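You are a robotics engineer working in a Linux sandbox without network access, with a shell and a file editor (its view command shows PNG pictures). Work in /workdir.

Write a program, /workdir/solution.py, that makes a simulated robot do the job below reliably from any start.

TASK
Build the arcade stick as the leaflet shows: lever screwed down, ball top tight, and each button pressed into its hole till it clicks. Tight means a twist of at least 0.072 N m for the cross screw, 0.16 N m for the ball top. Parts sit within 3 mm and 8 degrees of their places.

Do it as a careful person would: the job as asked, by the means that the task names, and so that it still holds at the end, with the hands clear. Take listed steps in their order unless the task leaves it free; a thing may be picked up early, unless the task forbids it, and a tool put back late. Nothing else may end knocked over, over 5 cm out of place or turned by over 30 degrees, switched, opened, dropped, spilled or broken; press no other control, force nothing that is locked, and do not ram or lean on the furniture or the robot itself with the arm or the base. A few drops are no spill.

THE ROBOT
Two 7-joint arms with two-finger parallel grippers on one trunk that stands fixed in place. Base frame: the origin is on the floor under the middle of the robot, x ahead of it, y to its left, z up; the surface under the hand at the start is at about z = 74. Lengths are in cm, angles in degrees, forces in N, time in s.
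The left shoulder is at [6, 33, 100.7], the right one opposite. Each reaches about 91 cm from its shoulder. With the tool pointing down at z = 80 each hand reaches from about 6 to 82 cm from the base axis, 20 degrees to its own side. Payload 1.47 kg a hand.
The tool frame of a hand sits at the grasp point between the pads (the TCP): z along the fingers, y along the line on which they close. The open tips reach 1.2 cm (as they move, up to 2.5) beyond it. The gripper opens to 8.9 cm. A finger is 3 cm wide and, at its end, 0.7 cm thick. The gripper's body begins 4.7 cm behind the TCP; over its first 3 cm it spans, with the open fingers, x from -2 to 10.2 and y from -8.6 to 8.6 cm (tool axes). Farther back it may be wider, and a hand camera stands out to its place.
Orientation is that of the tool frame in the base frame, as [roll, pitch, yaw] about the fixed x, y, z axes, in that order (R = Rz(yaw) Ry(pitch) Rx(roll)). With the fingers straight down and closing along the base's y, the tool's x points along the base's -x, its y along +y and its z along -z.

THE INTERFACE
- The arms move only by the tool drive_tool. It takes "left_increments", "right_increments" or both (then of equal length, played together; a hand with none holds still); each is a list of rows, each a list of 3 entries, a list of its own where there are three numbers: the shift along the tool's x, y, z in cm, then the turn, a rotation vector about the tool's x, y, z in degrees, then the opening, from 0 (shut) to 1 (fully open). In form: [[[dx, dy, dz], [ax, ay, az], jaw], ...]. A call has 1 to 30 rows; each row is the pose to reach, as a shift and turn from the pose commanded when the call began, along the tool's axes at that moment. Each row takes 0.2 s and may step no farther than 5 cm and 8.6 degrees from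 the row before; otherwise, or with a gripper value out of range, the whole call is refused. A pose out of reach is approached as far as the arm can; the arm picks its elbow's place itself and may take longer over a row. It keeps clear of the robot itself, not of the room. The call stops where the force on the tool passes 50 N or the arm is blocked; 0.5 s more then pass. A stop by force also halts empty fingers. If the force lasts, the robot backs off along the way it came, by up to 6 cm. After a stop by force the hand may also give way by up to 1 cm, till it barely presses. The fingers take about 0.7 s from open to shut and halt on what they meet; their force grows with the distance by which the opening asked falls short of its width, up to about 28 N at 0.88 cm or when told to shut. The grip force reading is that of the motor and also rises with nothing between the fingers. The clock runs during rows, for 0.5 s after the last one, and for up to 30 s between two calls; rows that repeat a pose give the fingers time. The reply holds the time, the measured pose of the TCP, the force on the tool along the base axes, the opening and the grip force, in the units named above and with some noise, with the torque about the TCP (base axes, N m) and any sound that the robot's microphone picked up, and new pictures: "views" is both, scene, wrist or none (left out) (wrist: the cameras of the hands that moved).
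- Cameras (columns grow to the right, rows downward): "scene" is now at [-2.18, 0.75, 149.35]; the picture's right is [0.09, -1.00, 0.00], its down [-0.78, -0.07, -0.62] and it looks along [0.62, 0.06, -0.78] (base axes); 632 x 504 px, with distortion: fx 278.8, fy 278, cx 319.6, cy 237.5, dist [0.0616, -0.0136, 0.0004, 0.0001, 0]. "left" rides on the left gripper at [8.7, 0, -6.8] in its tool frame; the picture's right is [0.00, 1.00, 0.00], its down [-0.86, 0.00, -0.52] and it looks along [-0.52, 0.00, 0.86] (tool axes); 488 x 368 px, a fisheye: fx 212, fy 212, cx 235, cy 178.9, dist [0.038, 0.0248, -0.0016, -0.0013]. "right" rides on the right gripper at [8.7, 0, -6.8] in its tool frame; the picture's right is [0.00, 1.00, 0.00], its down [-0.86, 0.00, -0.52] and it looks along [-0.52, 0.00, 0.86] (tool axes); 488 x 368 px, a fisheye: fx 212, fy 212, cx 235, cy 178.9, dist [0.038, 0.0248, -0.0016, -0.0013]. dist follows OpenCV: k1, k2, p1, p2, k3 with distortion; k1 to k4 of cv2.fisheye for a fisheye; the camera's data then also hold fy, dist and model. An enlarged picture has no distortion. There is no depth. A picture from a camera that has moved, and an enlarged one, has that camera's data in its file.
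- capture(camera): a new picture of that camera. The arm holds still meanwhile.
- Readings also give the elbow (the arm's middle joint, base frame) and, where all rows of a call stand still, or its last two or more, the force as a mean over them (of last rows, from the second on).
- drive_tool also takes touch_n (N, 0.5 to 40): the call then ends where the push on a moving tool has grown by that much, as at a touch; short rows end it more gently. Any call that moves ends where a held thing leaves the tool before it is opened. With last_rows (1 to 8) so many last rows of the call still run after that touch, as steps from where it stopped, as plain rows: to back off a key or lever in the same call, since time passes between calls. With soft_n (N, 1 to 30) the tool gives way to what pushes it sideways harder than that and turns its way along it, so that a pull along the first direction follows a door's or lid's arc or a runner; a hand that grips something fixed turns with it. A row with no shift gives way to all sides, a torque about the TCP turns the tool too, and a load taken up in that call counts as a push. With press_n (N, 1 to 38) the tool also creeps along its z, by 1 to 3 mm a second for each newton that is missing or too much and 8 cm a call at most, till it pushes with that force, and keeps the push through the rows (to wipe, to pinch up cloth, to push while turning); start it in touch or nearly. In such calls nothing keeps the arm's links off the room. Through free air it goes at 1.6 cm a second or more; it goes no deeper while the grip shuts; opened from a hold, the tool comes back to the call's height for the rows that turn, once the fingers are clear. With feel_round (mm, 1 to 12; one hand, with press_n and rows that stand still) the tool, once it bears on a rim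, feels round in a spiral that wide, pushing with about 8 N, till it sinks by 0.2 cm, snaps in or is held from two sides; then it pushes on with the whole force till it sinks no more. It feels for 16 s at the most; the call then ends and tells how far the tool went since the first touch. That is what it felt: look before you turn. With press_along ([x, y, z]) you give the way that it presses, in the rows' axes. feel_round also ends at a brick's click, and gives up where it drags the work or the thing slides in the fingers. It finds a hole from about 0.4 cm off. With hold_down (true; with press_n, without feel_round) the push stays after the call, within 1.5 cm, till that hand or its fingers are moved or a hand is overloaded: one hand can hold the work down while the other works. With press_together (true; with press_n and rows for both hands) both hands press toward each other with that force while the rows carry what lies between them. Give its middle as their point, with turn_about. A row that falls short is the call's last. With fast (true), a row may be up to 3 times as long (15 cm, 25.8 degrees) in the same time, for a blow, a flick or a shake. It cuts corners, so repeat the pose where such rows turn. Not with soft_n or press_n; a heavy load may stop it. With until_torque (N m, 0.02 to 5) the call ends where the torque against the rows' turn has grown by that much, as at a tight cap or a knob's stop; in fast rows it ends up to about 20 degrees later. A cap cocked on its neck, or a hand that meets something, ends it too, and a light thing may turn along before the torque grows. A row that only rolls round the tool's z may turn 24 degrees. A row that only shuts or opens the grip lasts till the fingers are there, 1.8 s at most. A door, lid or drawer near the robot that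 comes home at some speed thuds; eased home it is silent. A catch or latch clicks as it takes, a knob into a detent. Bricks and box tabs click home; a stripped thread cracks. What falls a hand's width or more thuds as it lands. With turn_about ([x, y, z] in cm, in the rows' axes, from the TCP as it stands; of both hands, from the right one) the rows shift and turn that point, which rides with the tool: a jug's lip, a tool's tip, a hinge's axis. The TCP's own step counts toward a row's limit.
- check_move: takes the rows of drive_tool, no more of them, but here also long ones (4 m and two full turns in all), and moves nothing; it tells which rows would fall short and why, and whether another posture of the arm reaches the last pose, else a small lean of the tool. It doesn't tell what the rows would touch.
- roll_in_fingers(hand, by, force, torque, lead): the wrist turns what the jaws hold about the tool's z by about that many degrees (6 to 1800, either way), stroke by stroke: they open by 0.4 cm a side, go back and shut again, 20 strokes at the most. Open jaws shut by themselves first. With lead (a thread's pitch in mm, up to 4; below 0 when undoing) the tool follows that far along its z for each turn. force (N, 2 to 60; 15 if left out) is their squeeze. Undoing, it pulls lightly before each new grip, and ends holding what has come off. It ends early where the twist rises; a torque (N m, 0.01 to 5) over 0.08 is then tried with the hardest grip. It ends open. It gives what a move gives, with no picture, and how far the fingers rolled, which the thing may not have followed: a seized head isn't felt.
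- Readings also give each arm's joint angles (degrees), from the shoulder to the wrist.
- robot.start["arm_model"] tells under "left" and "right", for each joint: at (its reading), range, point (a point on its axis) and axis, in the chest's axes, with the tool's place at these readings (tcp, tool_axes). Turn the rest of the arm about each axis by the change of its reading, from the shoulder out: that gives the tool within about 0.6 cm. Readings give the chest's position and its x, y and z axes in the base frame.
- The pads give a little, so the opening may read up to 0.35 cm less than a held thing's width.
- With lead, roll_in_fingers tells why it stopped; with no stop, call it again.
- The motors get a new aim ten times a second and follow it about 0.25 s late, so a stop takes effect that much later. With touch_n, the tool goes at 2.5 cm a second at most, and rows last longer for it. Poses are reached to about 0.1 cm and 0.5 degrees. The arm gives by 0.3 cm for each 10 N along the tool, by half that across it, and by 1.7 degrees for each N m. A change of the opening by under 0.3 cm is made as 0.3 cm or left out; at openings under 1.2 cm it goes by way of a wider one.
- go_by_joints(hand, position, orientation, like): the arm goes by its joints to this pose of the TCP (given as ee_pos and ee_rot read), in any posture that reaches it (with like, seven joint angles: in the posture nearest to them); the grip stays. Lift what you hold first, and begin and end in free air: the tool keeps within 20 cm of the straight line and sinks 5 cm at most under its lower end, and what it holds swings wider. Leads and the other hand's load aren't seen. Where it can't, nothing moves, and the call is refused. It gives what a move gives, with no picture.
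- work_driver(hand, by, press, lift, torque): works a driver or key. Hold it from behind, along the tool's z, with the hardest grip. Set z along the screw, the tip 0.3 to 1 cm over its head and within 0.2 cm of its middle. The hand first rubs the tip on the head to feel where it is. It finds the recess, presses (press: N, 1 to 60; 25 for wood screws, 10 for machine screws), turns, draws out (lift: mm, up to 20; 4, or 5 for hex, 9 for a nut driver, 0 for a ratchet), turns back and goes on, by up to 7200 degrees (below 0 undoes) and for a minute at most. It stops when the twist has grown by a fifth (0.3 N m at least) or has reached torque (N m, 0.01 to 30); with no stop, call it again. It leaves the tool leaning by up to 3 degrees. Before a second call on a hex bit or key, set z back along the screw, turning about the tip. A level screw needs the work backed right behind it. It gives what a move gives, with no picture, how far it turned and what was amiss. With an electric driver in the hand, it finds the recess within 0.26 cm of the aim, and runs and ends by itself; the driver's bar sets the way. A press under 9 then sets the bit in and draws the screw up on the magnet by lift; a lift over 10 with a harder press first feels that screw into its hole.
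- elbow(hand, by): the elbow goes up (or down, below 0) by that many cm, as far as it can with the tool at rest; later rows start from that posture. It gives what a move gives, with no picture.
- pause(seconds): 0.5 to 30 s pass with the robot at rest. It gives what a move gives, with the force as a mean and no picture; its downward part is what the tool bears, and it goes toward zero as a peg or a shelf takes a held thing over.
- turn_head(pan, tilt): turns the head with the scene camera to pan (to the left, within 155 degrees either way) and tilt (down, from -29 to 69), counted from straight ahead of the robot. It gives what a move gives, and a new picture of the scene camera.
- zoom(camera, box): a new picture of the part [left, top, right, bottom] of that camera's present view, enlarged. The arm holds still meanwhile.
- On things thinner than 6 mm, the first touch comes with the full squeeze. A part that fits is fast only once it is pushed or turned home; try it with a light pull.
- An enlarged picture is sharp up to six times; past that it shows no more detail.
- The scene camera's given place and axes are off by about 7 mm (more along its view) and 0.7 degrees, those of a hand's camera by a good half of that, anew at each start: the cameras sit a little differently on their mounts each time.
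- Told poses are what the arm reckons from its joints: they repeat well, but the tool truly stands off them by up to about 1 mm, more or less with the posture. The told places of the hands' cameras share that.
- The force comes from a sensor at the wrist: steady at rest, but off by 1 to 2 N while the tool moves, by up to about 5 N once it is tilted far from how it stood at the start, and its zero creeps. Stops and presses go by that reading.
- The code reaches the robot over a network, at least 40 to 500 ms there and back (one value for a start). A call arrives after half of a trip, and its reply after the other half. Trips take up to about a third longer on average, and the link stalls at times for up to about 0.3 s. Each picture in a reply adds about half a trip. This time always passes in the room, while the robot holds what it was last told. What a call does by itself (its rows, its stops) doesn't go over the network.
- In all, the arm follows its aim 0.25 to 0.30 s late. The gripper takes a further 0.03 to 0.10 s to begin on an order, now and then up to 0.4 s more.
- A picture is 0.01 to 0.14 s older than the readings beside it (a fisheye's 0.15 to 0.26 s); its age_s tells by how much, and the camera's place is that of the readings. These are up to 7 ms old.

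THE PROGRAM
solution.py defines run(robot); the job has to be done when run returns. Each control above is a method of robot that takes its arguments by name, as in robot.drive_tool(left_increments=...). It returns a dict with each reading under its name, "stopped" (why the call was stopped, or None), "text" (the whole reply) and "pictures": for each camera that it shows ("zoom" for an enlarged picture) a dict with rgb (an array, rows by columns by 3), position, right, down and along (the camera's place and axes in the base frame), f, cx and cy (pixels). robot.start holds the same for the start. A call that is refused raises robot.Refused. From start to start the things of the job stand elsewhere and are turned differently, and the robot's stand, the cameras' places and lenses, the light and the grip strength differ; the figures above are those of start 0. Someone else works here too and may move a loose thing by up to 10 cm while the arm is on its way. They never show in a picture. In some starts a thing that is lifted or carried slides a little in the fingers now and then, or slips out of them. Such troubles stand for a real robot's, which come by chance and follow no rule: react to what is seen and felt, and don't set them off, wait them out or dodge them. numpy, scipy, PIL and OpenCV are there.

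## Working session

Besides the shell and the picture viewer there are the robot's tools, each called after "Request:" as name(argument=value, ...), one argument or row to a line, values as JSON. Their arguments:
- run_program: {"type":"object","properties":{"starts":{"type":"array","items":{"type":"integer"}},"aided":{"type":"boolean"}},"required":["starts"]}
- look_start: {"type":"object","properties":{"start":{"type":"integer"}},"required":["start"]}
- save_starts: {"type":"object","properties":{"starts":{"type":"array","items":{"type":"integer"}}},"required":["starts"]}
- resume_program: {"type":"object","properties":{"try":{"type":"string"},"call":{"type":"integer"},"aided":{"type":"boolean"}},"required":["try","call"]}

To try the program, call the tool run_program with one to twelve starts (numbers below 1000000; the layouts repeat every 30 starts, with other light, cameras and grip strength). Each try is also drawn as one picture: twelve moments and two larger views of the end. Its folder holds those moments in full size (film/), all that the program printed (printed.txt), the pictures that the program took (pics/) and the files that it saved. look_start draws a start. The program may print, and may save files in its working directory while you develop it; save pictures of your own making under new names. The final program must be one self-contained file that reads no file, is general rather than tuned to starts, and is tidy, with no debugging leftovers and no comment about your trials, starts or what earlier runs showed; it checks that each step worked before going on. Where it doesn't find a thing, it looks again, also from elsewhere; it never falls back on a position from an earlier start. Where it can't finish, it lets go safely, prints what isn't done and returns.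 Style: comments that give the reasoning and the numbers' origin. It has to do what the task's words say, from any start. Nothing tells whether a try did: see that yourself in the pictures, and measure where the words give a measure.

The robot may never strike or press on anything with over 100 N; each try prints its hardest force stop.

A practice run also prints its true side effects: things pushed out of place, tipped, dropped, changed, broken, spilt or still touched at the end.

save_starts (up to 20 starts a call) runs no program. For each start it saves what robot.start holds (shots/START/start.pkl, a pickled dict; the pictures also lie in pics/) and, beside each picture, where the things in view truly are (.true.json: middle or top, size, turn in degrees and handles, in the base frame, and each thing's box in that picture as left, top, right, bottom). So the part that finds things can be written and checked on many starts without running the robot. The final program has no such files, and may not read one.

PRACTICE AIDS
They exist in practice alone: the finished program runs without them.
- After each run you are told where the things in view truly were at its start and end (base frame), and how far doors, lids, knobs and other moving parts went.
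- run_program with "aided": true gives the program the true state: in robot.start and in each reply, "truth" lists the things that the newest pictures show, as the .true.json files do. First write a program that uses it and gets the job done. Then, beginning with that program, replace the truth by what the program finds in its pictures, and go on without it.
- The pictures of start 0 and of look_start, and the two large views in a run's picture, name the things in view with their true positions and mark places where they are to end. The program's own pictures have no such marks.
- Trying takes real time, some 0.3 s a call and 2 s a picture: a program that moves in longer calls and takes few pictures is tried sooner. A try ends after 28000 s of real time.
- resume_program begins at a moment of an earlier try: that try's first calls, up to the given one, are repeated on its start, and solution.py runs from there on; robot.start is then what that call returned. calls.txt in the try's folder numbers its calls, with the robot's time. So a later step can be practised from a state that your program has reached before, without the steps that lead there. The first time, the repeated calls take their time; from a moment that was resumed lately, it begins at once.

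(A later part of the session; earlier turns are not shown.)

```bash
cd /workdir; cat dev/p5_bench.py
```

```text
# ---------------------------------------------------------------- what lies where

# Where each part's frame ends up, in the case's frame.
SEATS = {'lever': SQUARE_HOLE - 3.0 * UP, 'washer': SQUARE_HOLE + 0.9 * UP, 'ball': SQUARE_HOLE + 5.1 * UP,
         **{name: hole + 0.25 * UP for name, hole in zip(SCREWS, SCREW_HOLES)},
         **{name: hole - FLANGE_BOTTOM * UP for name, (hole, _) in BUTTON_HOLES.items()}}
# How far above that it may be seen once it has dropped in. Loose screws stand 0.5 high.
PLAY = {'lever': 0.25, 'washer': 0.3, 'ball': 0.3, **dict.fromkeys(SCREWS, 0.9), **dict.fromkeys(BUTTON_HOLES, 0.5)}
# A screw that has not dropped in leans in its hole: its tilts, each with how far its head then stands out.
LEANING = ((23, 0.45), (31, 0.75), (39, 1.05), (55, 1.2), (73, 1.35))

# Where the hands' cameras go to look the table over (y is mirrored for the right one). The second
# set sees into what the tall things hide from the first; it is added when something has gone amiss.
FIRST_SCAN = ((42, 42), (68, 42), (68, 14), (42, 14))
SECOND_SCAN = ((36, 28), (54, 54), (77, 32), (71, 3), (55, 26))
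SCAN_HEIGHT = 114

LEAST_SCORE = 0.14      # of a sighting in a wide view; the grey button on the grey table gets about 0.2
LEAST_SHARE = 0.35      # of an outline in a close view; an outline in the wrong place gets under 0.3


def least_share(name):
    """The buttons and the ball have clear outlines, but are so alike that each half fits the others."""
    return 0.55 if name in BUTTON_HOLES or name == 'ball' else LEAST_SHARE


class Held:
    """A part in a hand: its pose in the tool frame, the Grip that it was taken by, and the tilt at which it lay."""

    def __init__(self, name, grip, origin, axes, tilt):
        self.name, self.grip, self.origin, self.axes, self.tilt = name, grip, origin, axes, tilt
        self.as_taken, self.small = (origin, axes), name in (*SCREWS, 'white', 'grey')

    def spheres(self):
        spheres = KINDS[self.name].spheres
        return np.c_[self.origin + spheres[:, :3] @ self.axes.T, spheres[:, 3]]

    def pose(self, hand):
        return hand.to_base(self.origin), hand.axes @ self.axes

    def tool_poses(self, origins, axes):
        """The poses of the tool that bring the part to these poses."""
        tools = axes @ self.axes.T
        return origins - tools @ self.origin, tools


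class Bench:
    """What is known of the things on the table, and the looking that keeps it up to date."""

    def __init__(self, robot):
        self.robot, self.room, self.poses = robot, Room(), {}
        self.placed = []        # the parts that sit in the case, and so move with it
        self.missed = []        # (name, place) of sightings that a close look did not bear out
        self.partings = []      # (name, place) of each part as it left a hand, the latest first
        self.gripped = []       # the pose of the tool at each try to take something
        self.green_side = None  # where the green end of the driver's bar pointed when it stood in its block
        self.bare_top = []      # pictures of the case's top before anything could fall on it
        self.surveys = 0
        self.hands = self.left, self.right = [Hand(robot, name, self.room, self.partings) for name in ('left', 'right')]
        for hand, partner in (self.hands, self.hands[::-1]):
            hand.camera, hand.partner = Camera(robot, hand.name, hand), partner
        self.head = Camera(robot, 'scene')

    def put(self, name, origin, axes):
        self.poses[name], self.room[name] = (origin, axes), KINDS[name].blocks(origin, axes)
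        if name == 'case':
            self.room.pit = Block(origin + axes @ [5.8, -1.2, 0], CASE_TOP, 11.8, 8.6, bearing(axes[:, 0]), 2.0)
            for part in self.placed:
                self.put(part, *self.seat(part))

    def forget(self, name):
        self.poses.pop(name, None)
        self.room.pop(name, None)

    def pose(self, name):
        if name not in self.poses:
            raise Failed(f'the {name} is nowhere to be seen')
        return self.poses[name]

    def middle(self, name):
        origin, axes = self.pose(name)
        return origin + axes @ KINDS[name].middle

    def seat(self, name):
        origin, axes = self.pose('case')
        return origin + axes @ SEATS[name], axes

    def floor(self, place):
        """The point on which a thing would lie at this place: on the table, the case, the rack or the lever's plate."""
        under = [self.room[name][0] for name in ('case', 'rack', 'block', 'lever') if name in self.room]
        return at_height(place, max([TABLE] + [block.top for block in under if block.level_distance(place) < 0]))

    def nearer_hand(self, point):
        return self.left if point[1] > 0 else self.right

    # ---- close looks

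    def in_sight(self, eyes, name):
        """Which of these camera places have a free line of sight to a thing."""
        point = self.middle(name) + 0.5 * UP
        line = point + np.linspace(0.05, 1, 24)[:, None, None] * (eyes - point)
        return self.room.distance(line, skip=[name]).min(0) > 0.3

    def peer(self, hand, name, away_from=None, heights=(7, 11, 16, 22), leans=(25, 10, 40, 55),
             facings=(0, -40, 40, -80, 80, -120, 120)):
        """Takes a hand's camera to a close, free view of a thing, if asked a different one than before."""
        point = self.middle(name)
        outward = bearing(point - hand.arm.shoulder)
        options = [(height, tool_axes(outward + facing, lean)) for height in heights for lean in leans for facing in facings]
        tools = np.array([tool for _, tool in options])
        positions = point + np.outer([height for height, _ in options], UP) - 2 * tools[:, :, 2]
        eyes, hand.opening = hand.camera.eyes(positions, tools), hand.opening if hand.held else FULL_OPEN
        good = (hand.rate(positions, tools, hand.opening) > 2) & self.in_sight(eyes, name)
        if away_from is not None:
            good &= np.linalg.norm((eyes - away_from)[:, :2], axis=1) > 6
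        return any(hand.travel(positions[k], tools[k]) for k in np.flatnonzero(good)[:4])

    def sight(self, hand, name, span=1.0, focus=None):
        """Measures a thing, or its part round `focus`, from where the hand is. It may lie up to `span` off."""
        kind, (origin, axes) = KINDS[name], self.pose(name)
        solid = case_solid(self.placed) if name == 'case' else kind.solid
        view = hand.camera.look(self.middle(name) if focus is None else focus, min(kind.size, 8) + span + 0.6)
        view.floor = self.floor(origin)[2] - 0.1 if name in BUTTON_HOLES else 0
        turnable = kind.period or name in BUTTON_HOLES and kind.nearest_rest(axes) == 85
        turns = np.arange(-4 - 2 * span, 5 + 2 * span) * 2 if turnable else (0,)
        grain = float(np.clip(kind.size / 25, 0.04, 0.12))
        # Either end of a screw on the case may lie up on the lever's plate.
        tilts = (0, -12, 12) if name in SCREWS and self.floor(origin)[2] > TABLE and abs(tilt_of(axes) - 80) < 1 else (0,)
        poses = [(origin, turn(a * UP) @ axes @ turn([0, tilt, 0])) for a in turns for tilt in tilts]
        _, origin, axes = search(view, solid, poses, span, grain)
        origin, axes, share = settle([view], solid, origin, axes, np.diag([0.15, 0.15, 0.05]),
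                                     [2 * UP] if turnable else [], (2.5 * grain, 1.2 * grain, 0.6 * grain))
        if share < least_share(name):
            self.missed.append((name, self.middle(name)))
            raise Failed(f'the {name} is not where it was')
        self.put(name, origin, axes)
        return view

    def circle_ball(self):
        """Looks for the ball's hole from low down, on three sides. False if it can't be told how the ball lies."""
        hand, looks = self.nearer_hand(self.middle('ball')), []
        for side in (-120, 0, 120):
            if self.peer(hand, 'ball', heights=(4, 7), leans=(-35, -20, 0), facings=side + np.array([0, -20, 20])):
                looks.append((self.sight(hand, 'ball', span=2), self.middle('ball')))
        if looks:
            self.put('ball', self.middle('ball'), ball_axes(looks))
        return len(looks) == 3 or tilt_of(self.pose('ball')[1]) > 0

    @staticmethod
    def fit_held(hand):
        """One look at a held part. Returns the share of its outline that was found, and its pose in the tool frame."""
        held, kind = hand.held, KINDS[hand.held.name]
        origin, axes = held.pose(hand)
        along, across, down = hand.axes.T

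        def look(point, radius):
            view = hand.camera.look(origin + axes @ point, radius)
            view.load = NOTHING
            return view

        def swung(tilts):
            return [(origin + (axes - turned) @ held.grip.point, turned) for turned in turn(np.outer(tilts, across)) @ axes]

        if held.name == 'driver':
            # The cross on its top tells how far it has slid, and then the bit how it leans.
            views, grain = [look(17.5 * UP, 8), look(UP, 2.4)], 0.05
            origin = driver_by_cross(views[0], origin, axes, across)
            _, origin, axes = search(views[1], driver_solid(DRIVER_CHIN, DRIVER_BIT), swung(np.arange(-4, 4.01, 0.1)),
                                     0.24, 0.03, np.array([across, UP]))
            solid, turns = driver_solid(DRIVER_CROSS, DRIVER_SIDES, DRIVER_CHIN, DRIVER_BIT), [across, 0.5 * along]
        else:
            views, grain = [look(kind.centre, kind.size + 0.7)], float(np.clip(kind.size / 40, 0.025, 0.08))
            solid, turns = kind.solid, [] if held.name == 'ball' else [3 * across, 0.7 * along]
            _, origin, axes = search(views[0], solid, swung(range(-21, 22, 3) if turns else [0]), 16 * grain, grain,
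                                     np.array([across / 8, UP]))
        origin, axes, share = settle(views, solid, origin, axes, [0.12 * along, 0.05 * across, 0.08 * down], turns,
                                     (2.5 * grain, 1.5 * grain, grain), held.grip.point)
        return share, hand.to_tool(origin), hand.axes.T @ axes

    def sight_held(self, hand):
        """Measures how a part sits in the fingers; it may have slid down, or turned between the pads."""
        position, tool, looks = hand.position, hand.axes, [self.fit_held(hand)]
        # A clear look finds 0.7 of the outline or more. Gloss can spoil it, and changes as the hand turns.
        for angle in (35, -35):
            path = max(look[0] for look in looks) < 0.65 and hand.plan(position + 2 * UP, turn(angle * UP) @ tool)
            if path:
                hand.drive(*path)
                looks.append(self.fit_held(hand))
        if len(looks) > 1:
            hand.go(position, tool)
        share, origin, axes = max(looks, key=lambda look: look[0])
        if share < LEAST_SHARE:
            raise Failed(f'the {hand.held.name} does not sit in the fingers as it should')
        hand.held.origin, hand.held.axes = origin, axes

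    def seen_seated(self, hand, name):
        """Whether a part is seen in its seat, from where the hand is."""
        kind, (seat, axes), play = KINDS[name], self.seat(name), PLAY[name]
        view = hand.camera.look(seat + kind.middle + play / 2 * UP, kind.size + play / 2 + 0.6)
        view.floor = seat[2] if name in SCREWS else CASE_TOP - 0.1
        grain = float(np.clip(kind.size / 40, 0.025, 0.08))
        _, origin, _ = search(view, kind.solid, [(seat + play / 2 * UP, axes)], play / 2 + 0.15, grain,
                              np.array([hand.axes[:, 1] / 5, UP]))
        origin, _, share = settle([view], kind.solid, origin, axes, np.diag([0.05, 0.05, 0.15]), [], (2 * grain, grain))
        least = 0.55 if name in SCREWS else least_share(name)       # a screw that leans in its hole still gets 0.4
        return share > least and level_gap(origin, seat) < 0.3 and origin[2] - seat[2] < play

    def confirm(self, hand, name, looked_at=True):
        """Checks that a part sits in its seat, if need be from a second side. If so it now belongs to the case."""
        self.put(name, *self.seat(name))
        seated = looked_at and self.seen_seated(hand, name)
        if not seated and self.peer(hand, name, hand.camera.eyes(hand.position, hand.axes), leans=(0, 10, 25, 40)):
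            with contextlib.suppress(Failed):       # the last hole to be filled leaves little to see of the case
                self.sight(hand, 'case', focus=self.seat('lever')[0] + 8 * self.pose('case')[1][:, 0] + 3 * UP)
            seated = self.seen_seated(hand, name)
        if seated:
            self.placed.append(name)
        else:
            self.forget(name)
        return seated

    def likely_poses(self, name, place):
        """The ways in which a part may lie at a place. A button may also stand, or be cocked, in a hole there."""
        kind, floor = KINDS[name], self.floor(place)
        poses = [kind.resting(floor, yaw, tilt) for tilt in ((0,) if name == 'ball' else kind.rests)
                 for yaw in (range(0, 360, 6) if tilt % 180 or name == 'lever' else (0,))]
        if name == 'ball' and level_gap(place, self.seat(name)[0]) < 1.5:
            return [(self.seat(name)[0] + height * UP, np.eye(3)) for height in (0, 0.3, 0.6, 0.9)]
        if name == 'washer':
            poses.append((at_height(place, WASHER_TOP), np.eye(3)))
        for other in BUTTON_HOLES if name in BUTTON_HOLES else ():
            mouth = at_height(self.seat(other)[0], CASE_TOP)
            if other not in self.placed and level_gap(mouth, place) < 2.5:
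                poses += [(mouth - depth * axes[:, 2], axes) for depth in (0.4, 1.0, 1.7, 2.3)
                          for axes in [np.eye(3)] + [tipped(yaw, 12) for yaw in range(0, 360, 45)]]
        return poses

    def two_views(self, name, origin, axes, span):
        """Close views of a part that lies within `span` of this pose: from two sides, if those can be had."""
        kind, hand, views = KINDS[name], self.nearer_hand(origin), []
        self.put(name, origin, axes)
        while len(views) < 2 and self.peer(hand, name, views[0].eye if views else None):
            views.append(hand.camera.look(origin + axes @ kind.centre, kind.size + span))
        self.forget(name)
        return views

    def inspect_screw_hole(self, name):
        """Looks for a screw that leans in its hole with only its tip in. Returns whether it is there."""
        hole, axes = self.seat(name)
        views = self.two_views(name, hole + UP, axes, 1.0)
        if len(views) < 2:      # from one side alone, a lean toward the camera looks like one away from it
            return False
        for view in views:
            view.floor = hole[2]
        poses = [(hole + out * axes[:, 2], axes) for tilt, out in LEANING for axes in (tipped(yaw, tilt) for yaw in range(0, 360, 10))]
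        matches = max(zip(*(trials(view, SCREW, poses, 0.2, 0.03) for view in views)),
                      key=lambda matches: sum(score for score, _, _ in matches))
        fits = [settle([view], SCREW, origin, axes, 0.06 * np.eye(3), 4 * LEVEL, (0.06, 0.03))
                for view, (_, origin, axes) in zip(views, matches)]
        if min(share for _, _, share in fits) > 0.5:        # the empty hole gets about 0.4
            self.put(name, *fits[-1][:2])
        return name in self.poses

    def inspect(self, name, place, span=1.2):
        """Looks closely for a part within `span` of a place, however it may lie.

        Returns whether it is there; None if no camera can get a close view of the place.
        """
        self.forget(name)
        kind, poses, floor = KINDS[name], self.likely_poses(name, place), self.floor(place)[2]
        views = self.two_views(name, *poses[0], span)
        if not views:
            return None
        for view in views:
            view.floor = floor - 0.1

        def best(options):      # at a wrong height, the views disagree about the place
            option = max(options, key=lambda matches: np.mean([score for score, _, _ in matches])
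                         - 0.15 * min(level_gap(matches[0][1], matches[-1][1]), 1))
            return max(option, key=lambda match: match[0])

        def fitted(origin, axes):
            cocked = name in BUTTON_HOLES and origin[2] < floor - 0.2
            turns = 5 * LEVEL if cocked else [3 * UP] if kind.period or kind.nearest_rest(axes) == 85 else []
            origin, axes, _ = settle(views, kind.solid, origin, axes, np.diag([0.2, 0.2, 0.3 if cocked else 0.05]),
                                     turns, (0.3, 0.15, 0.08), kind.middle)
            # Each posture of the arm has its own small error, so each view is judged by itself.
            shares = [settle([view], kind.solid, search(view, kind.solid, [(origin, axes)], 0.3, 0.05)[1], axes,
                             0.08 * np.eye(3), [], (0.12, 0.06))[2] for view in views]
            return min(shares), origin, axes

        if name in SCREWS:
            holes = [(self.seat(screw)[0], screw in self.placed) for screw in SCREWS]
            score, origin, axes = best(zip(*(screw_matches(view, poses, holes) for view in views)))
            ways = [axes] if floor == TABLE else [axes, turn(180 * UP) @ axes]      # the print may make one end look like the other
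            origin, axes, share = max((settle(views, SCREW, origin + (axes - way) @ kind.centre, way, np.diag([0.1, 0.1, 0.06]),
                                              [3 * UP], (0.15, 0.1, 0.06, 0.03), kind.centre) for way in ways),
                                      key=lambda fit: fit[2])
            # On the table a screw matches by 0.9 and other things by up to 0.7. On the case it takes the outline
            # too to tell them apart: together a screw gets about 1.35, and other things 1.05 at most.
            there = score > 0.76 if floor == TABLE else score + share > 1.1 and self.floor(origin)[2] > TABLE
        else:
            # A rough match can't tell one end of a button from the other, so each way of lying is fitted.
            ways = [[pose for pose in poses if kind.nearest_rest(pose[1]) == tilt] for tilt in kind.rests]
            grain = 0.15 if name == 'lever' else 0.08
            share, origin, axes = max((fitted(*best(zip(*(trials(view, kind.solid, way, span, grain) for view in views)))[1:])
                                       for way in ways if way), key=lambda fit: fit[0])
            there = share > least_share(name)
        # It must not be a neighbour that was taken for it.
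        foot = at_height(origin + axes @ kind.middle, floor + 0.2)
        if there and self.room.distance(foot, skip=['case', 'rack', 'lever', 'washer']) > 0.1:
            self.put(name, origin, axes)
        return name in self.poses

    # ---- looking the whole table over

    def scan(self, places):
        """Wide views from above, by hand."""
        views = {hand: [] for hand in self.hands}
        for hand in self.hands:
            hand.opening = hand.opening if hand.held else FULL_OPEN
            for x, y in places:
                eye = np.array([x, y * hand.arm.side, SCAN_HEIGHT])
                tool = tool_axes(bearing(eye - hand.arm.shoulder), 15)
                if hand.travel(eye - tool @ hand.camera.mount[0], tool):
                    views[hand].append(hand.camera.look(at_height(eye, TABLE), 20))
        return views

    def find(self, name, views, skip=()):
        """Takes the best sighting of a thing. Each time that a close look missed it there halves a place's score."""
        found = [(score / 2 ** sum(name == other and level_gap(origin, place) < 1.5 for other, place in self.missed), origin, axes)
                 for score, origin, axes in sightings(views, KINDS[name], self.room.blocks(skip)) if score > LEAST_SCORE]
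        if found:
            self.put(name, *max(found, key=lambda item: item[0])[1:])

    def survey(self):
        """Finds anew all that is neither in the case nor in a hand."""
        if not self.surveys:
            # Till the tall things are found, all is taken to be as high as the driver, and the leaflet behind.
            self.room['unknown'] = [Block((50, 0), 97, 60, 160), Block((100, 0), 101, 40, 160)]
        for hand in self.hands:
            hand.rest()
        overviews = [self.head.look(np.array(point), radius)
                     for point, radius in (((60.0, 30, 85), 38), ((60.0, -30, 85), 38), ((88.0, 3, 86), 45))]
        by_hand = self.scan(FIRST_SCAN + SECOND_SCAN if self.surveys else FIRST_SCAN)
        views = sum(by_hand.values(), [])
        in_hand = [hand.held.name for hand in self.hands if hand.held]
        # The red button and the ball are alike in colour and size, and what is lost may have fallen over.
        doubtful = ['red', 'ball'] + [name for name in KINDS if self.surveys and name not in self.poses]
        doubtful += [name for name, _ in self.missed] + [name for name, (_, axes) in self.poses.items() if tilt_of(axes) > 30]
        for name in KINDS:
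            if name not in self.placed:
                self.forget(name)
        self.room.pop('unknown', None)
        self.find('case', views, skip=self.placed)
        if not self.surveys:        # the hands' cameras may still be off by 1.5 cm at that distance
            self.room['leaflet'] = [LeafletBlock(*find_leaflet(overviews[2], views), 1.5)]
        if 'driver' not in in_hand:
            self.find('driver', overviews[:2], skip=list(self.room))
            # The head camera may be 3 cm off.
            self.room['driver'] = [Block(self.middle('driver'), DRIVER_TIP + DRIVER_LENGTH, radius=6)]
        for hand in self.hands:
            if not hand.camera.error.any():
                self.put('case', *calibrate(hand, *self.pose('case'), by_hand[hand]))
        if not self.surveys:
            self.room['leaflet'] = [LeafletBlock(*find_leaflet(overviews[2], views), 0.4)]
        self.surveys += 1
        if 'driver' not in in_hand:
            self.find_driver(views)
        self.find_parts(views, in_hand, doubtful)
        if self.surveys == 1 and any(name not in self.poses for name in KINDS):
            self.find_parts(views + sum(self.scan(SECOND_SCAN).values(), []), in_hand, doubtful)
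        self.bare_top = self.bare_top or self.top_pictures(views)

    def top_pictures(self, views):
        return top_pictures(views, case_solid(self.placed), *self.pose('case'), self.room.blocks(['case']))

    def specks_on_case(self, name, views, near):
        """Places on the case where a lost part may lie."""
        if name in SCREWS:
            origin, axes = self.pose('case')
            return [origin + axes @ place for place in top_changes(self.bare_top, self.top_pictures(views))]
        places = specks(views, KINDS[name], self.room.blocks(['case']), CASE_TOP, near)
        return [place for place in places if self.floor(place)[2] > TABLE]

    def find_driver(self, views):
        """Measures the driver from close by. Its top is square, so the block and the bar have to tell how it is turned."""
        hand = self.nearer_hand(self.middle('driver'))
        if not self.peer(hand, 'driver'):
            raise Failed('the driver cannot be looked at')
        self.sight(hand, 'driver', span=4)
        origin, axes = self.pose('driver')
        views = [view for view in views if view.shows(view.project(origin))]

        def block_score(turned):
            return sum(search(view, KINDS['block'].solid, [(at_height(origin, TABLE), turned)], 0.5, 0.1)[0] for view in views)

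        def bar_score(turned):      # if no red end shows, it is taken the way that suits the arm
            reds = [view.colours(view.project(origin + DRIVER_RED_END @ turned.T)[None], tints(view))[..., 1] > 0.6 for view in views]
            return np.sum(reds), turned[:, 1] @ (origin - hand.arm.shoulder)

        axes = max((axes, turn(90 * UP) @ axes), key=block_score)
        axes = max((axes, turn(180 * UP) @ axes), key=bar_score)
        self.put('driver', origin, axes)
        self.put('block', at_height(origin, TABLE), axes)
        self.green_side = axes[:, 1]

    def find_parts(self, views, in_hand, doubtful):
        missing = [name for name in KINDS if name not in (*self.poses, *in_hand)]
        # Large things come first, since each thing that is found is ruled out for the rest.
        for name in missing:
            if name not in SCREWS:
                self.find(name, views, skip=['rack'] if name == 'washer' else [])
        if 'rack' in self.poses and 'washer' in self.poses and 'washer' not in self.placed:
            origin, axes = self.poses['rack']
            if (self.middle('washer') - origin) @ axes[:, 0] > 0:
                self.put('rack', origin, turn(180 * UP) @ axes)
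        if 'ball' in missing:
            self.forget('ball')     # it may have taken the red button's place
        for name in missing:
            if KINDS[name].rests and (name in doubtful or name not in self.poses):
                self.hunt(name, views)

    def hunt(self, name, views):
        """Looks closely at the places where a part may be, the likeliest first, till it is found."""
        self.forget(name)
        kind, seat = KINDS[name], self.seat(name)[0]
        # The two screws can't be told apart, so either may lie where the other was lost.
        left_at = [place for other, place in self.partings if KINDS[other].solid is kind.solid
                   and not (other in self.placed and level_gap(place, self.seat(other)[0]) < 1)]
        if name != 'ball' and any(level_gap(place, seat) < 2.5 for place in left_at):
            if self.confirm(self.nearer_hand(seat), name, looked_at=False):
                return
            if name in SCREWS and (self.inspect_screw_hole(name) or self.inspect(name, seat, 3.0)):
                return
        others = self.room.blocks(['rack'] if name == 'washer' else [])
        upright = [] if name in SCREWS else [origin for score, origin, _ in sightings(views, kind, others) if score > LEAST_SCORE]
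        on_table, tried = specks(views, kind, others, TABLE, left_at), []
        on_case = self.specks_on_case(name, views, left_at) if self.surveys > 1 else []
        on_plate = [seat] if name in SCREWS and 'lever' in self.placed else []      # the plate mirrors too much for specks
        for places, most, span in ((upright, 2, 1.2), (on_table, 4 + self.surveys, 1.2), (on_case, 3, 1.5),
                                   (left_at, 2, 3.0), (on_plate, 1, 3.0)):
            for place in places:
                if most and (span > 2 or all(level_gap(place, other) > 1.3 for other in tried)):
                    tried.append(place)
                    found = self.inspect(name, place, max(span, 0.6 * kind.size))       # a speck may be just one end of it
                    if found:
                        return
                    most -= found is not None
```

```bash
cd /workdir/dev; cp /workdir/solution.py /tmp/before.py; awk 'length($0)>120' /workdir/solution.py | wc -l; awk 'length($0)>125' /workdir/solution.py | wc -l; grep -n "" p?_*.py | awk -F: '{l=length($0)-length($1)-length($2)-2; if (l>120) print}' | cut -c1-200
```

```text
63
21
p1_core.py:196:            damping = 0.5 + np.minimum((error ** 2).sum(1), 20)[:, None, None]      # or it overshoots near a straight joint
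p1_core.py:234:        return ((joints < self.low + 4) | (joints > self.high - 4)).any(-1) | (joints[..., 3] < 38) | (joints[..., 3] > 168)
p1_core.py:302:        return {self.name + '_increments': [[self.to_tool(p).tolist(), s.tolist(), jaw] for p, s in zip(positions, spins)]}
p1_core.py:369:        body = np.linalg.norm((centres - self.partner.arm.shoulder)[..., :2], axis=2) - 10      # the other arm's upper part
p1_core.py:370:        return (np.minimum(self.room.distance(centres, skip), body) - radii).min(1), (centres[..., 2] - TABLE - radii).min(1)
p1_core.py:395:        for height, furthest, righted in itertools.product((84, 88, 93, 98, 104, 110), (80, 60, 48, 36), {False, *leaning}):
p1_core.py:411:        """The routes over again, with the two corners next to one end pushed aside by chance, to get round the driver."""
p1_core.py:432:        """A clear path to a pose, as positions and axes, that leaves the arm room to `sink` there; None if there is none."""
p1_core.py:444:        positions, turned = self.arm.poses(np.array([np.pad(p, ((0, longest - len(p)), (0, 0)), 'edge') for p in paths]))
p1_core.py:448:        on_tool = np.vstack([hand_spheres(self.width), self.held.spheres()]) if self.held else hand_spheres(self.opening)
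p2_view.py:88:        half = np.clip(np.linalg.norm(rim - middle, axis=1).max(), 28, 130 if self.hand else 200)    # 28: enlarged six times
p2_view.py:113:    corners = centre + (np.array([(1, -1), (1, 1), (-1, 1), (-1, -1), (1, -1)]) * [length / 2, width / 2]) @ axes[:, :2].T
p2_view.py:205:    return (inside > 0) & (np.maximum(np.maximum(ends.min(0), nearest - half), 0) < np.minimum(ends.max(0), nearest + half))
p2_view.py:252:                lines.append(segment(foot + bottom * UP, foot + top * UP, int(np.clip(5 * (top - bottom) / radius, 2, 12))))
p3_parts.py:58:        ((1.5, 4.75, 1.0), (1.5, 5.2, 1.0)), ((1.5, 5.24, 0.9), (1.5, 5.24, -0.3)), ((-1.5, 4.48, -1.0), (-1.5, 4.48, 0.7)))])
p3_parts.py:110:DRIVER_CROSS = np.vstack([segment(*(np.array([(x, -0.12 * side, DRIVER_LENGTH) for x in (0.12, 0.6)]) @ turn(a * UP))[::side], 4)
p3_parts.py:116:DRIVER_BIT = mirrored(4, ((0.02, 0, 0), (0.3, 0, 0.85)), ((0.3, 0, 0.85), (0.3, 0, 2.4)), ((0.34, 0, 2.8), (0.34, 0, 4.2)))
p4_find.py:34:            return [Block(centre, centre[2] + radius, radius=radius) for centre, radius in zip(centres, self.spheres[:, 3])]
p4_find.py:69:                   [(0, 0, z, 0.6) for z in (0.5, 2, 3.5, 5, 6.5)] + [(0, 0, 8.5, 1.6), (0, 0, 11.5, 3.5), (0, 0, 15, 3)]),
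p4_find.py:75:                  (-0.65, 0, 0), 180, [(0, 0, PLATE_TOP, PLATE_WIDTH, PLATE_LENGTH, 0), (0, 0, LEVER_HEIGHT, 0, 0, 0.5)],
p4_find.py:80:                 [(0, 0, BALL_RADIUS, 0, 0, BALL_RADIUS)], [(0, 0, 0, BALL_RADIUS)], dict.fromkeys(range(0, 181, 5), 1.66)),
p4_find.py:106:        corners = np.vstack([np.c_[rim, np.full(len(rim), TABLE)], np.c_[rim + block.lean, np.full(len(rim), block.top + margin)]])
p4_find.py:149:        score = mean_at([edges[way] for way in ways], flat[:, 0]) * np.sqrt(mean_at([alike] * len(kind.probe), kind.probe @ axes.T))
p4_find.py:169:            origin, axes, share = settle([view], kind.solid, origin, axes, 0.2 * LEVEL, [UP] if kind.period else [], (0.15,))
p4_find.py:231:            merit, place = (strength[tuple(peak)] - line) * bare[rows, columns].mean() ** (2 / size), points[tuple(peak)]
p4_find.py:239:TOP_CLOSED = np.all([np.linalg.norm(TOP_GRID - hole, axis=2) > radius + 0.15 for hole, radius in BUTTON_HOLES.values()], 0)
p4_find.py:250:            pictures.append((cv2.GaussianBlur(view.colours(pixels) / np.median(view.rgb), (0, 0), 1), seen.astype(np.float32)))
p4_find.py:255:    """Places in the case's frame where its top has changed, the clearest first. On the print, a screw shows in no other way."""
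p4_find.py:261:            return cv2.GaussianBlur(picture * seen, (0, 0), blur) / (cv2.GaussianBlur(seen, (0, 0), blur)[..., None] + 1e-6)
p4_find.py:306:    star = np.array([(0.55 if angle % 90 else 0.4) * heading(angle) + DRIVER_LENGTH * UP for angle in range(0, 360, 45)])
p4_find.py:307:    places = origin + np.array([aside * across + up * UP for aside in (-0.08, 0, 0.08) for up in np.arange(-2.5, 1.5, 0.03)])
p5_bench.py:111:        options = [(height, tool_axes(outward + facing, lean)) for height in heights for lean in leans for facing in facings]
p5_bench.py:130:        tilts = (0, -12, 12) if name in SCREWS and self.floor(origin)[2] > TABLE and abs(tilt_of(axes) - 80) < 1 else (0,)
p5_bench.py:164:            return [(origin + (axes - turned) @ held.grip.point, turned) for turned in turn(np.outer(tilts, across)) @ axes]
p5_bench.py:257:        poses = [(hole + out * axes[:, 2], axes) for tilt, out in LEANING for axes in (tipped(yaw, tilt) for yaw in range(0, 360, 10))]
p5_bench.py:297:            ways = [axes] if floor == TABLE else [axes, turn(180 * UP) @ axes]      # the print may make one end look like the other
p5_bench.py:298:            origin, axes, share = max((settle(views, SCREW, origin + (axes - way) @ kind.centre, way, np.diag([0.1, 0.1, 0.06]),
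p5_bench.py:308:            share, origin, axes = max((fitted(*best(zip(*(trials(view, kind.solid, way, span, grain) for view in views)))[1:])
p5_bench.py:333:        found = [(score / 2 ** sum(name == other and level_gap(origin, place) < 1.5 for other, place in self.missed), origin, axes)
p5_bench.py:334:                 for score, origin, axes in sightings(views, KINDS[name], self.room.blocks(skip)) if score > LEAST_SCORE]
p5_bench.py:352:        doubtful += [name for name, _ in self.missed] + [name for name, (_, axes) in self.poses.items() if tilt_of(axes) > 30]
p5_bench.py:389:        """Measures the driver from close by. Its top is square, so the block and the bar have to tell how it is turned."""
p5_bench.py:398:            return sum(search(view, KINDS['block'].solid, [(at_height(origin, TABLE), turned)], 0.5, 0.1)[0] for view in views)
p5_bench.py:401:            reds = [view.colours(view.project(origin + DRIVER_RED_END @ turned.T)[None], tints(view))[..., 1] > 0.6 for view in views]
p5_bench.py:439:        upright = [] if name in SCREWS else [origin for score, origin, _ in sightings(views, kind, others) if score > LEAST_SCORE]
p5_bench.py:442:        on_plate = [seat] if name in SCREWS and 'lever' in self.placed else []      # the plate mirrors too much for specks
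p5_bench.py:448:                    found = self.inspect(name, place, max(span, 0.6 * kind.size))       # a speck may be just one end of it
p6_handling.py:125:            if merit[k] > -np.inf and hand.travel(*hand.held.tool_poses(self.origins[k] + self.rise * UP, self.axes[k]), self.rise):
p6_handling.py:215:    """Targets for a part at this tilt, `drop` above free spots of the table where the hand `user` can take it upright."""
p6_handling.py:242:        # An early touch may be on something unseen. If it is as early at another spot, the part has slid in the fingers.
p6_handling.py:264:    """Moves a part, as it lies, to a free spot within the upright reach of the hand `user`. False if there is no way."""
p6_handling.py:286:    merit = np.array([np.minimum(merits(hand, starts, tools, 0, 3), merits(hand, starts - 4 * outward, tools, 0, 3, skip=['case']))
p6_handling.py:294:    met_wall = not hand.lower(starts[k], tools[k], slowly=1.0, touch_n=5) and hand.shift(-3 * outward, step=0.2, touch_n=5)
p6_handling.py:309:    return push_case_from(bench, name) or any(shunt(bench, other, user) for other in sorted(gaps, key=gaps.get) if gaps[other] < 9)
p7_steps.py:11:PINCHES = ([Grip((-8, y, 0), (tip_reach(FULL_OPEN) - 1.6) * UP, FULL_OPEN, 7.26, (0, 180), (0, 8)) for y in (-5.37, 5.37)]
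p7_steps.py:33:                merit = np.min([merits(hand, positions + share * shift, tools, grip.opening, grip.rise, skip=['case', *skip])
p7_steps.py:53:            cost = cost + np.where(in_way[name], 10 if name in MOVING_GRIPS else np.inf, 0)     # a part to move costs as much as 10 cm
p7_steps.py:70:            bench.room['path'] = [Block(origin + share * shift, TABLE, CASE_LENGTH, CASE_WIDTH, bearing(axes[:, 0]), 1.5)
p7_steps.py:138:    walls = [(np.array([side * CASE_LENGTH / 2, along, 0]), 90 - 90 * side) for side in (-1, 1) for along in range(-6, 7, 3)]
p7_steps.py:139:    walls += [(np.array([along, side * CASE_WIDTH / 2, 0]), 90 * side) for side in (-1, 1) for along in range(-12, 13, 3)]
p7_steps.py:147:    merit = np.min([merits(hand, *map(np.array, zip(*(pose(wall, lean, 1.5, 0.7) for wall in walls))), hand.width, 3, skip=['case'])
p7_steps.py:249:        way = best_way(bench, 'ball', FITTING_GRIPS['ball'], Targets(origin, np.array([tipped(yaw, 0) for yaw in ALL_ROUND]), 1.0))
p7_steps.py:367:        steps += [(f'set the {name} button in', set_button_in, name), (f'press the {name} button home', press_button, name)]
```

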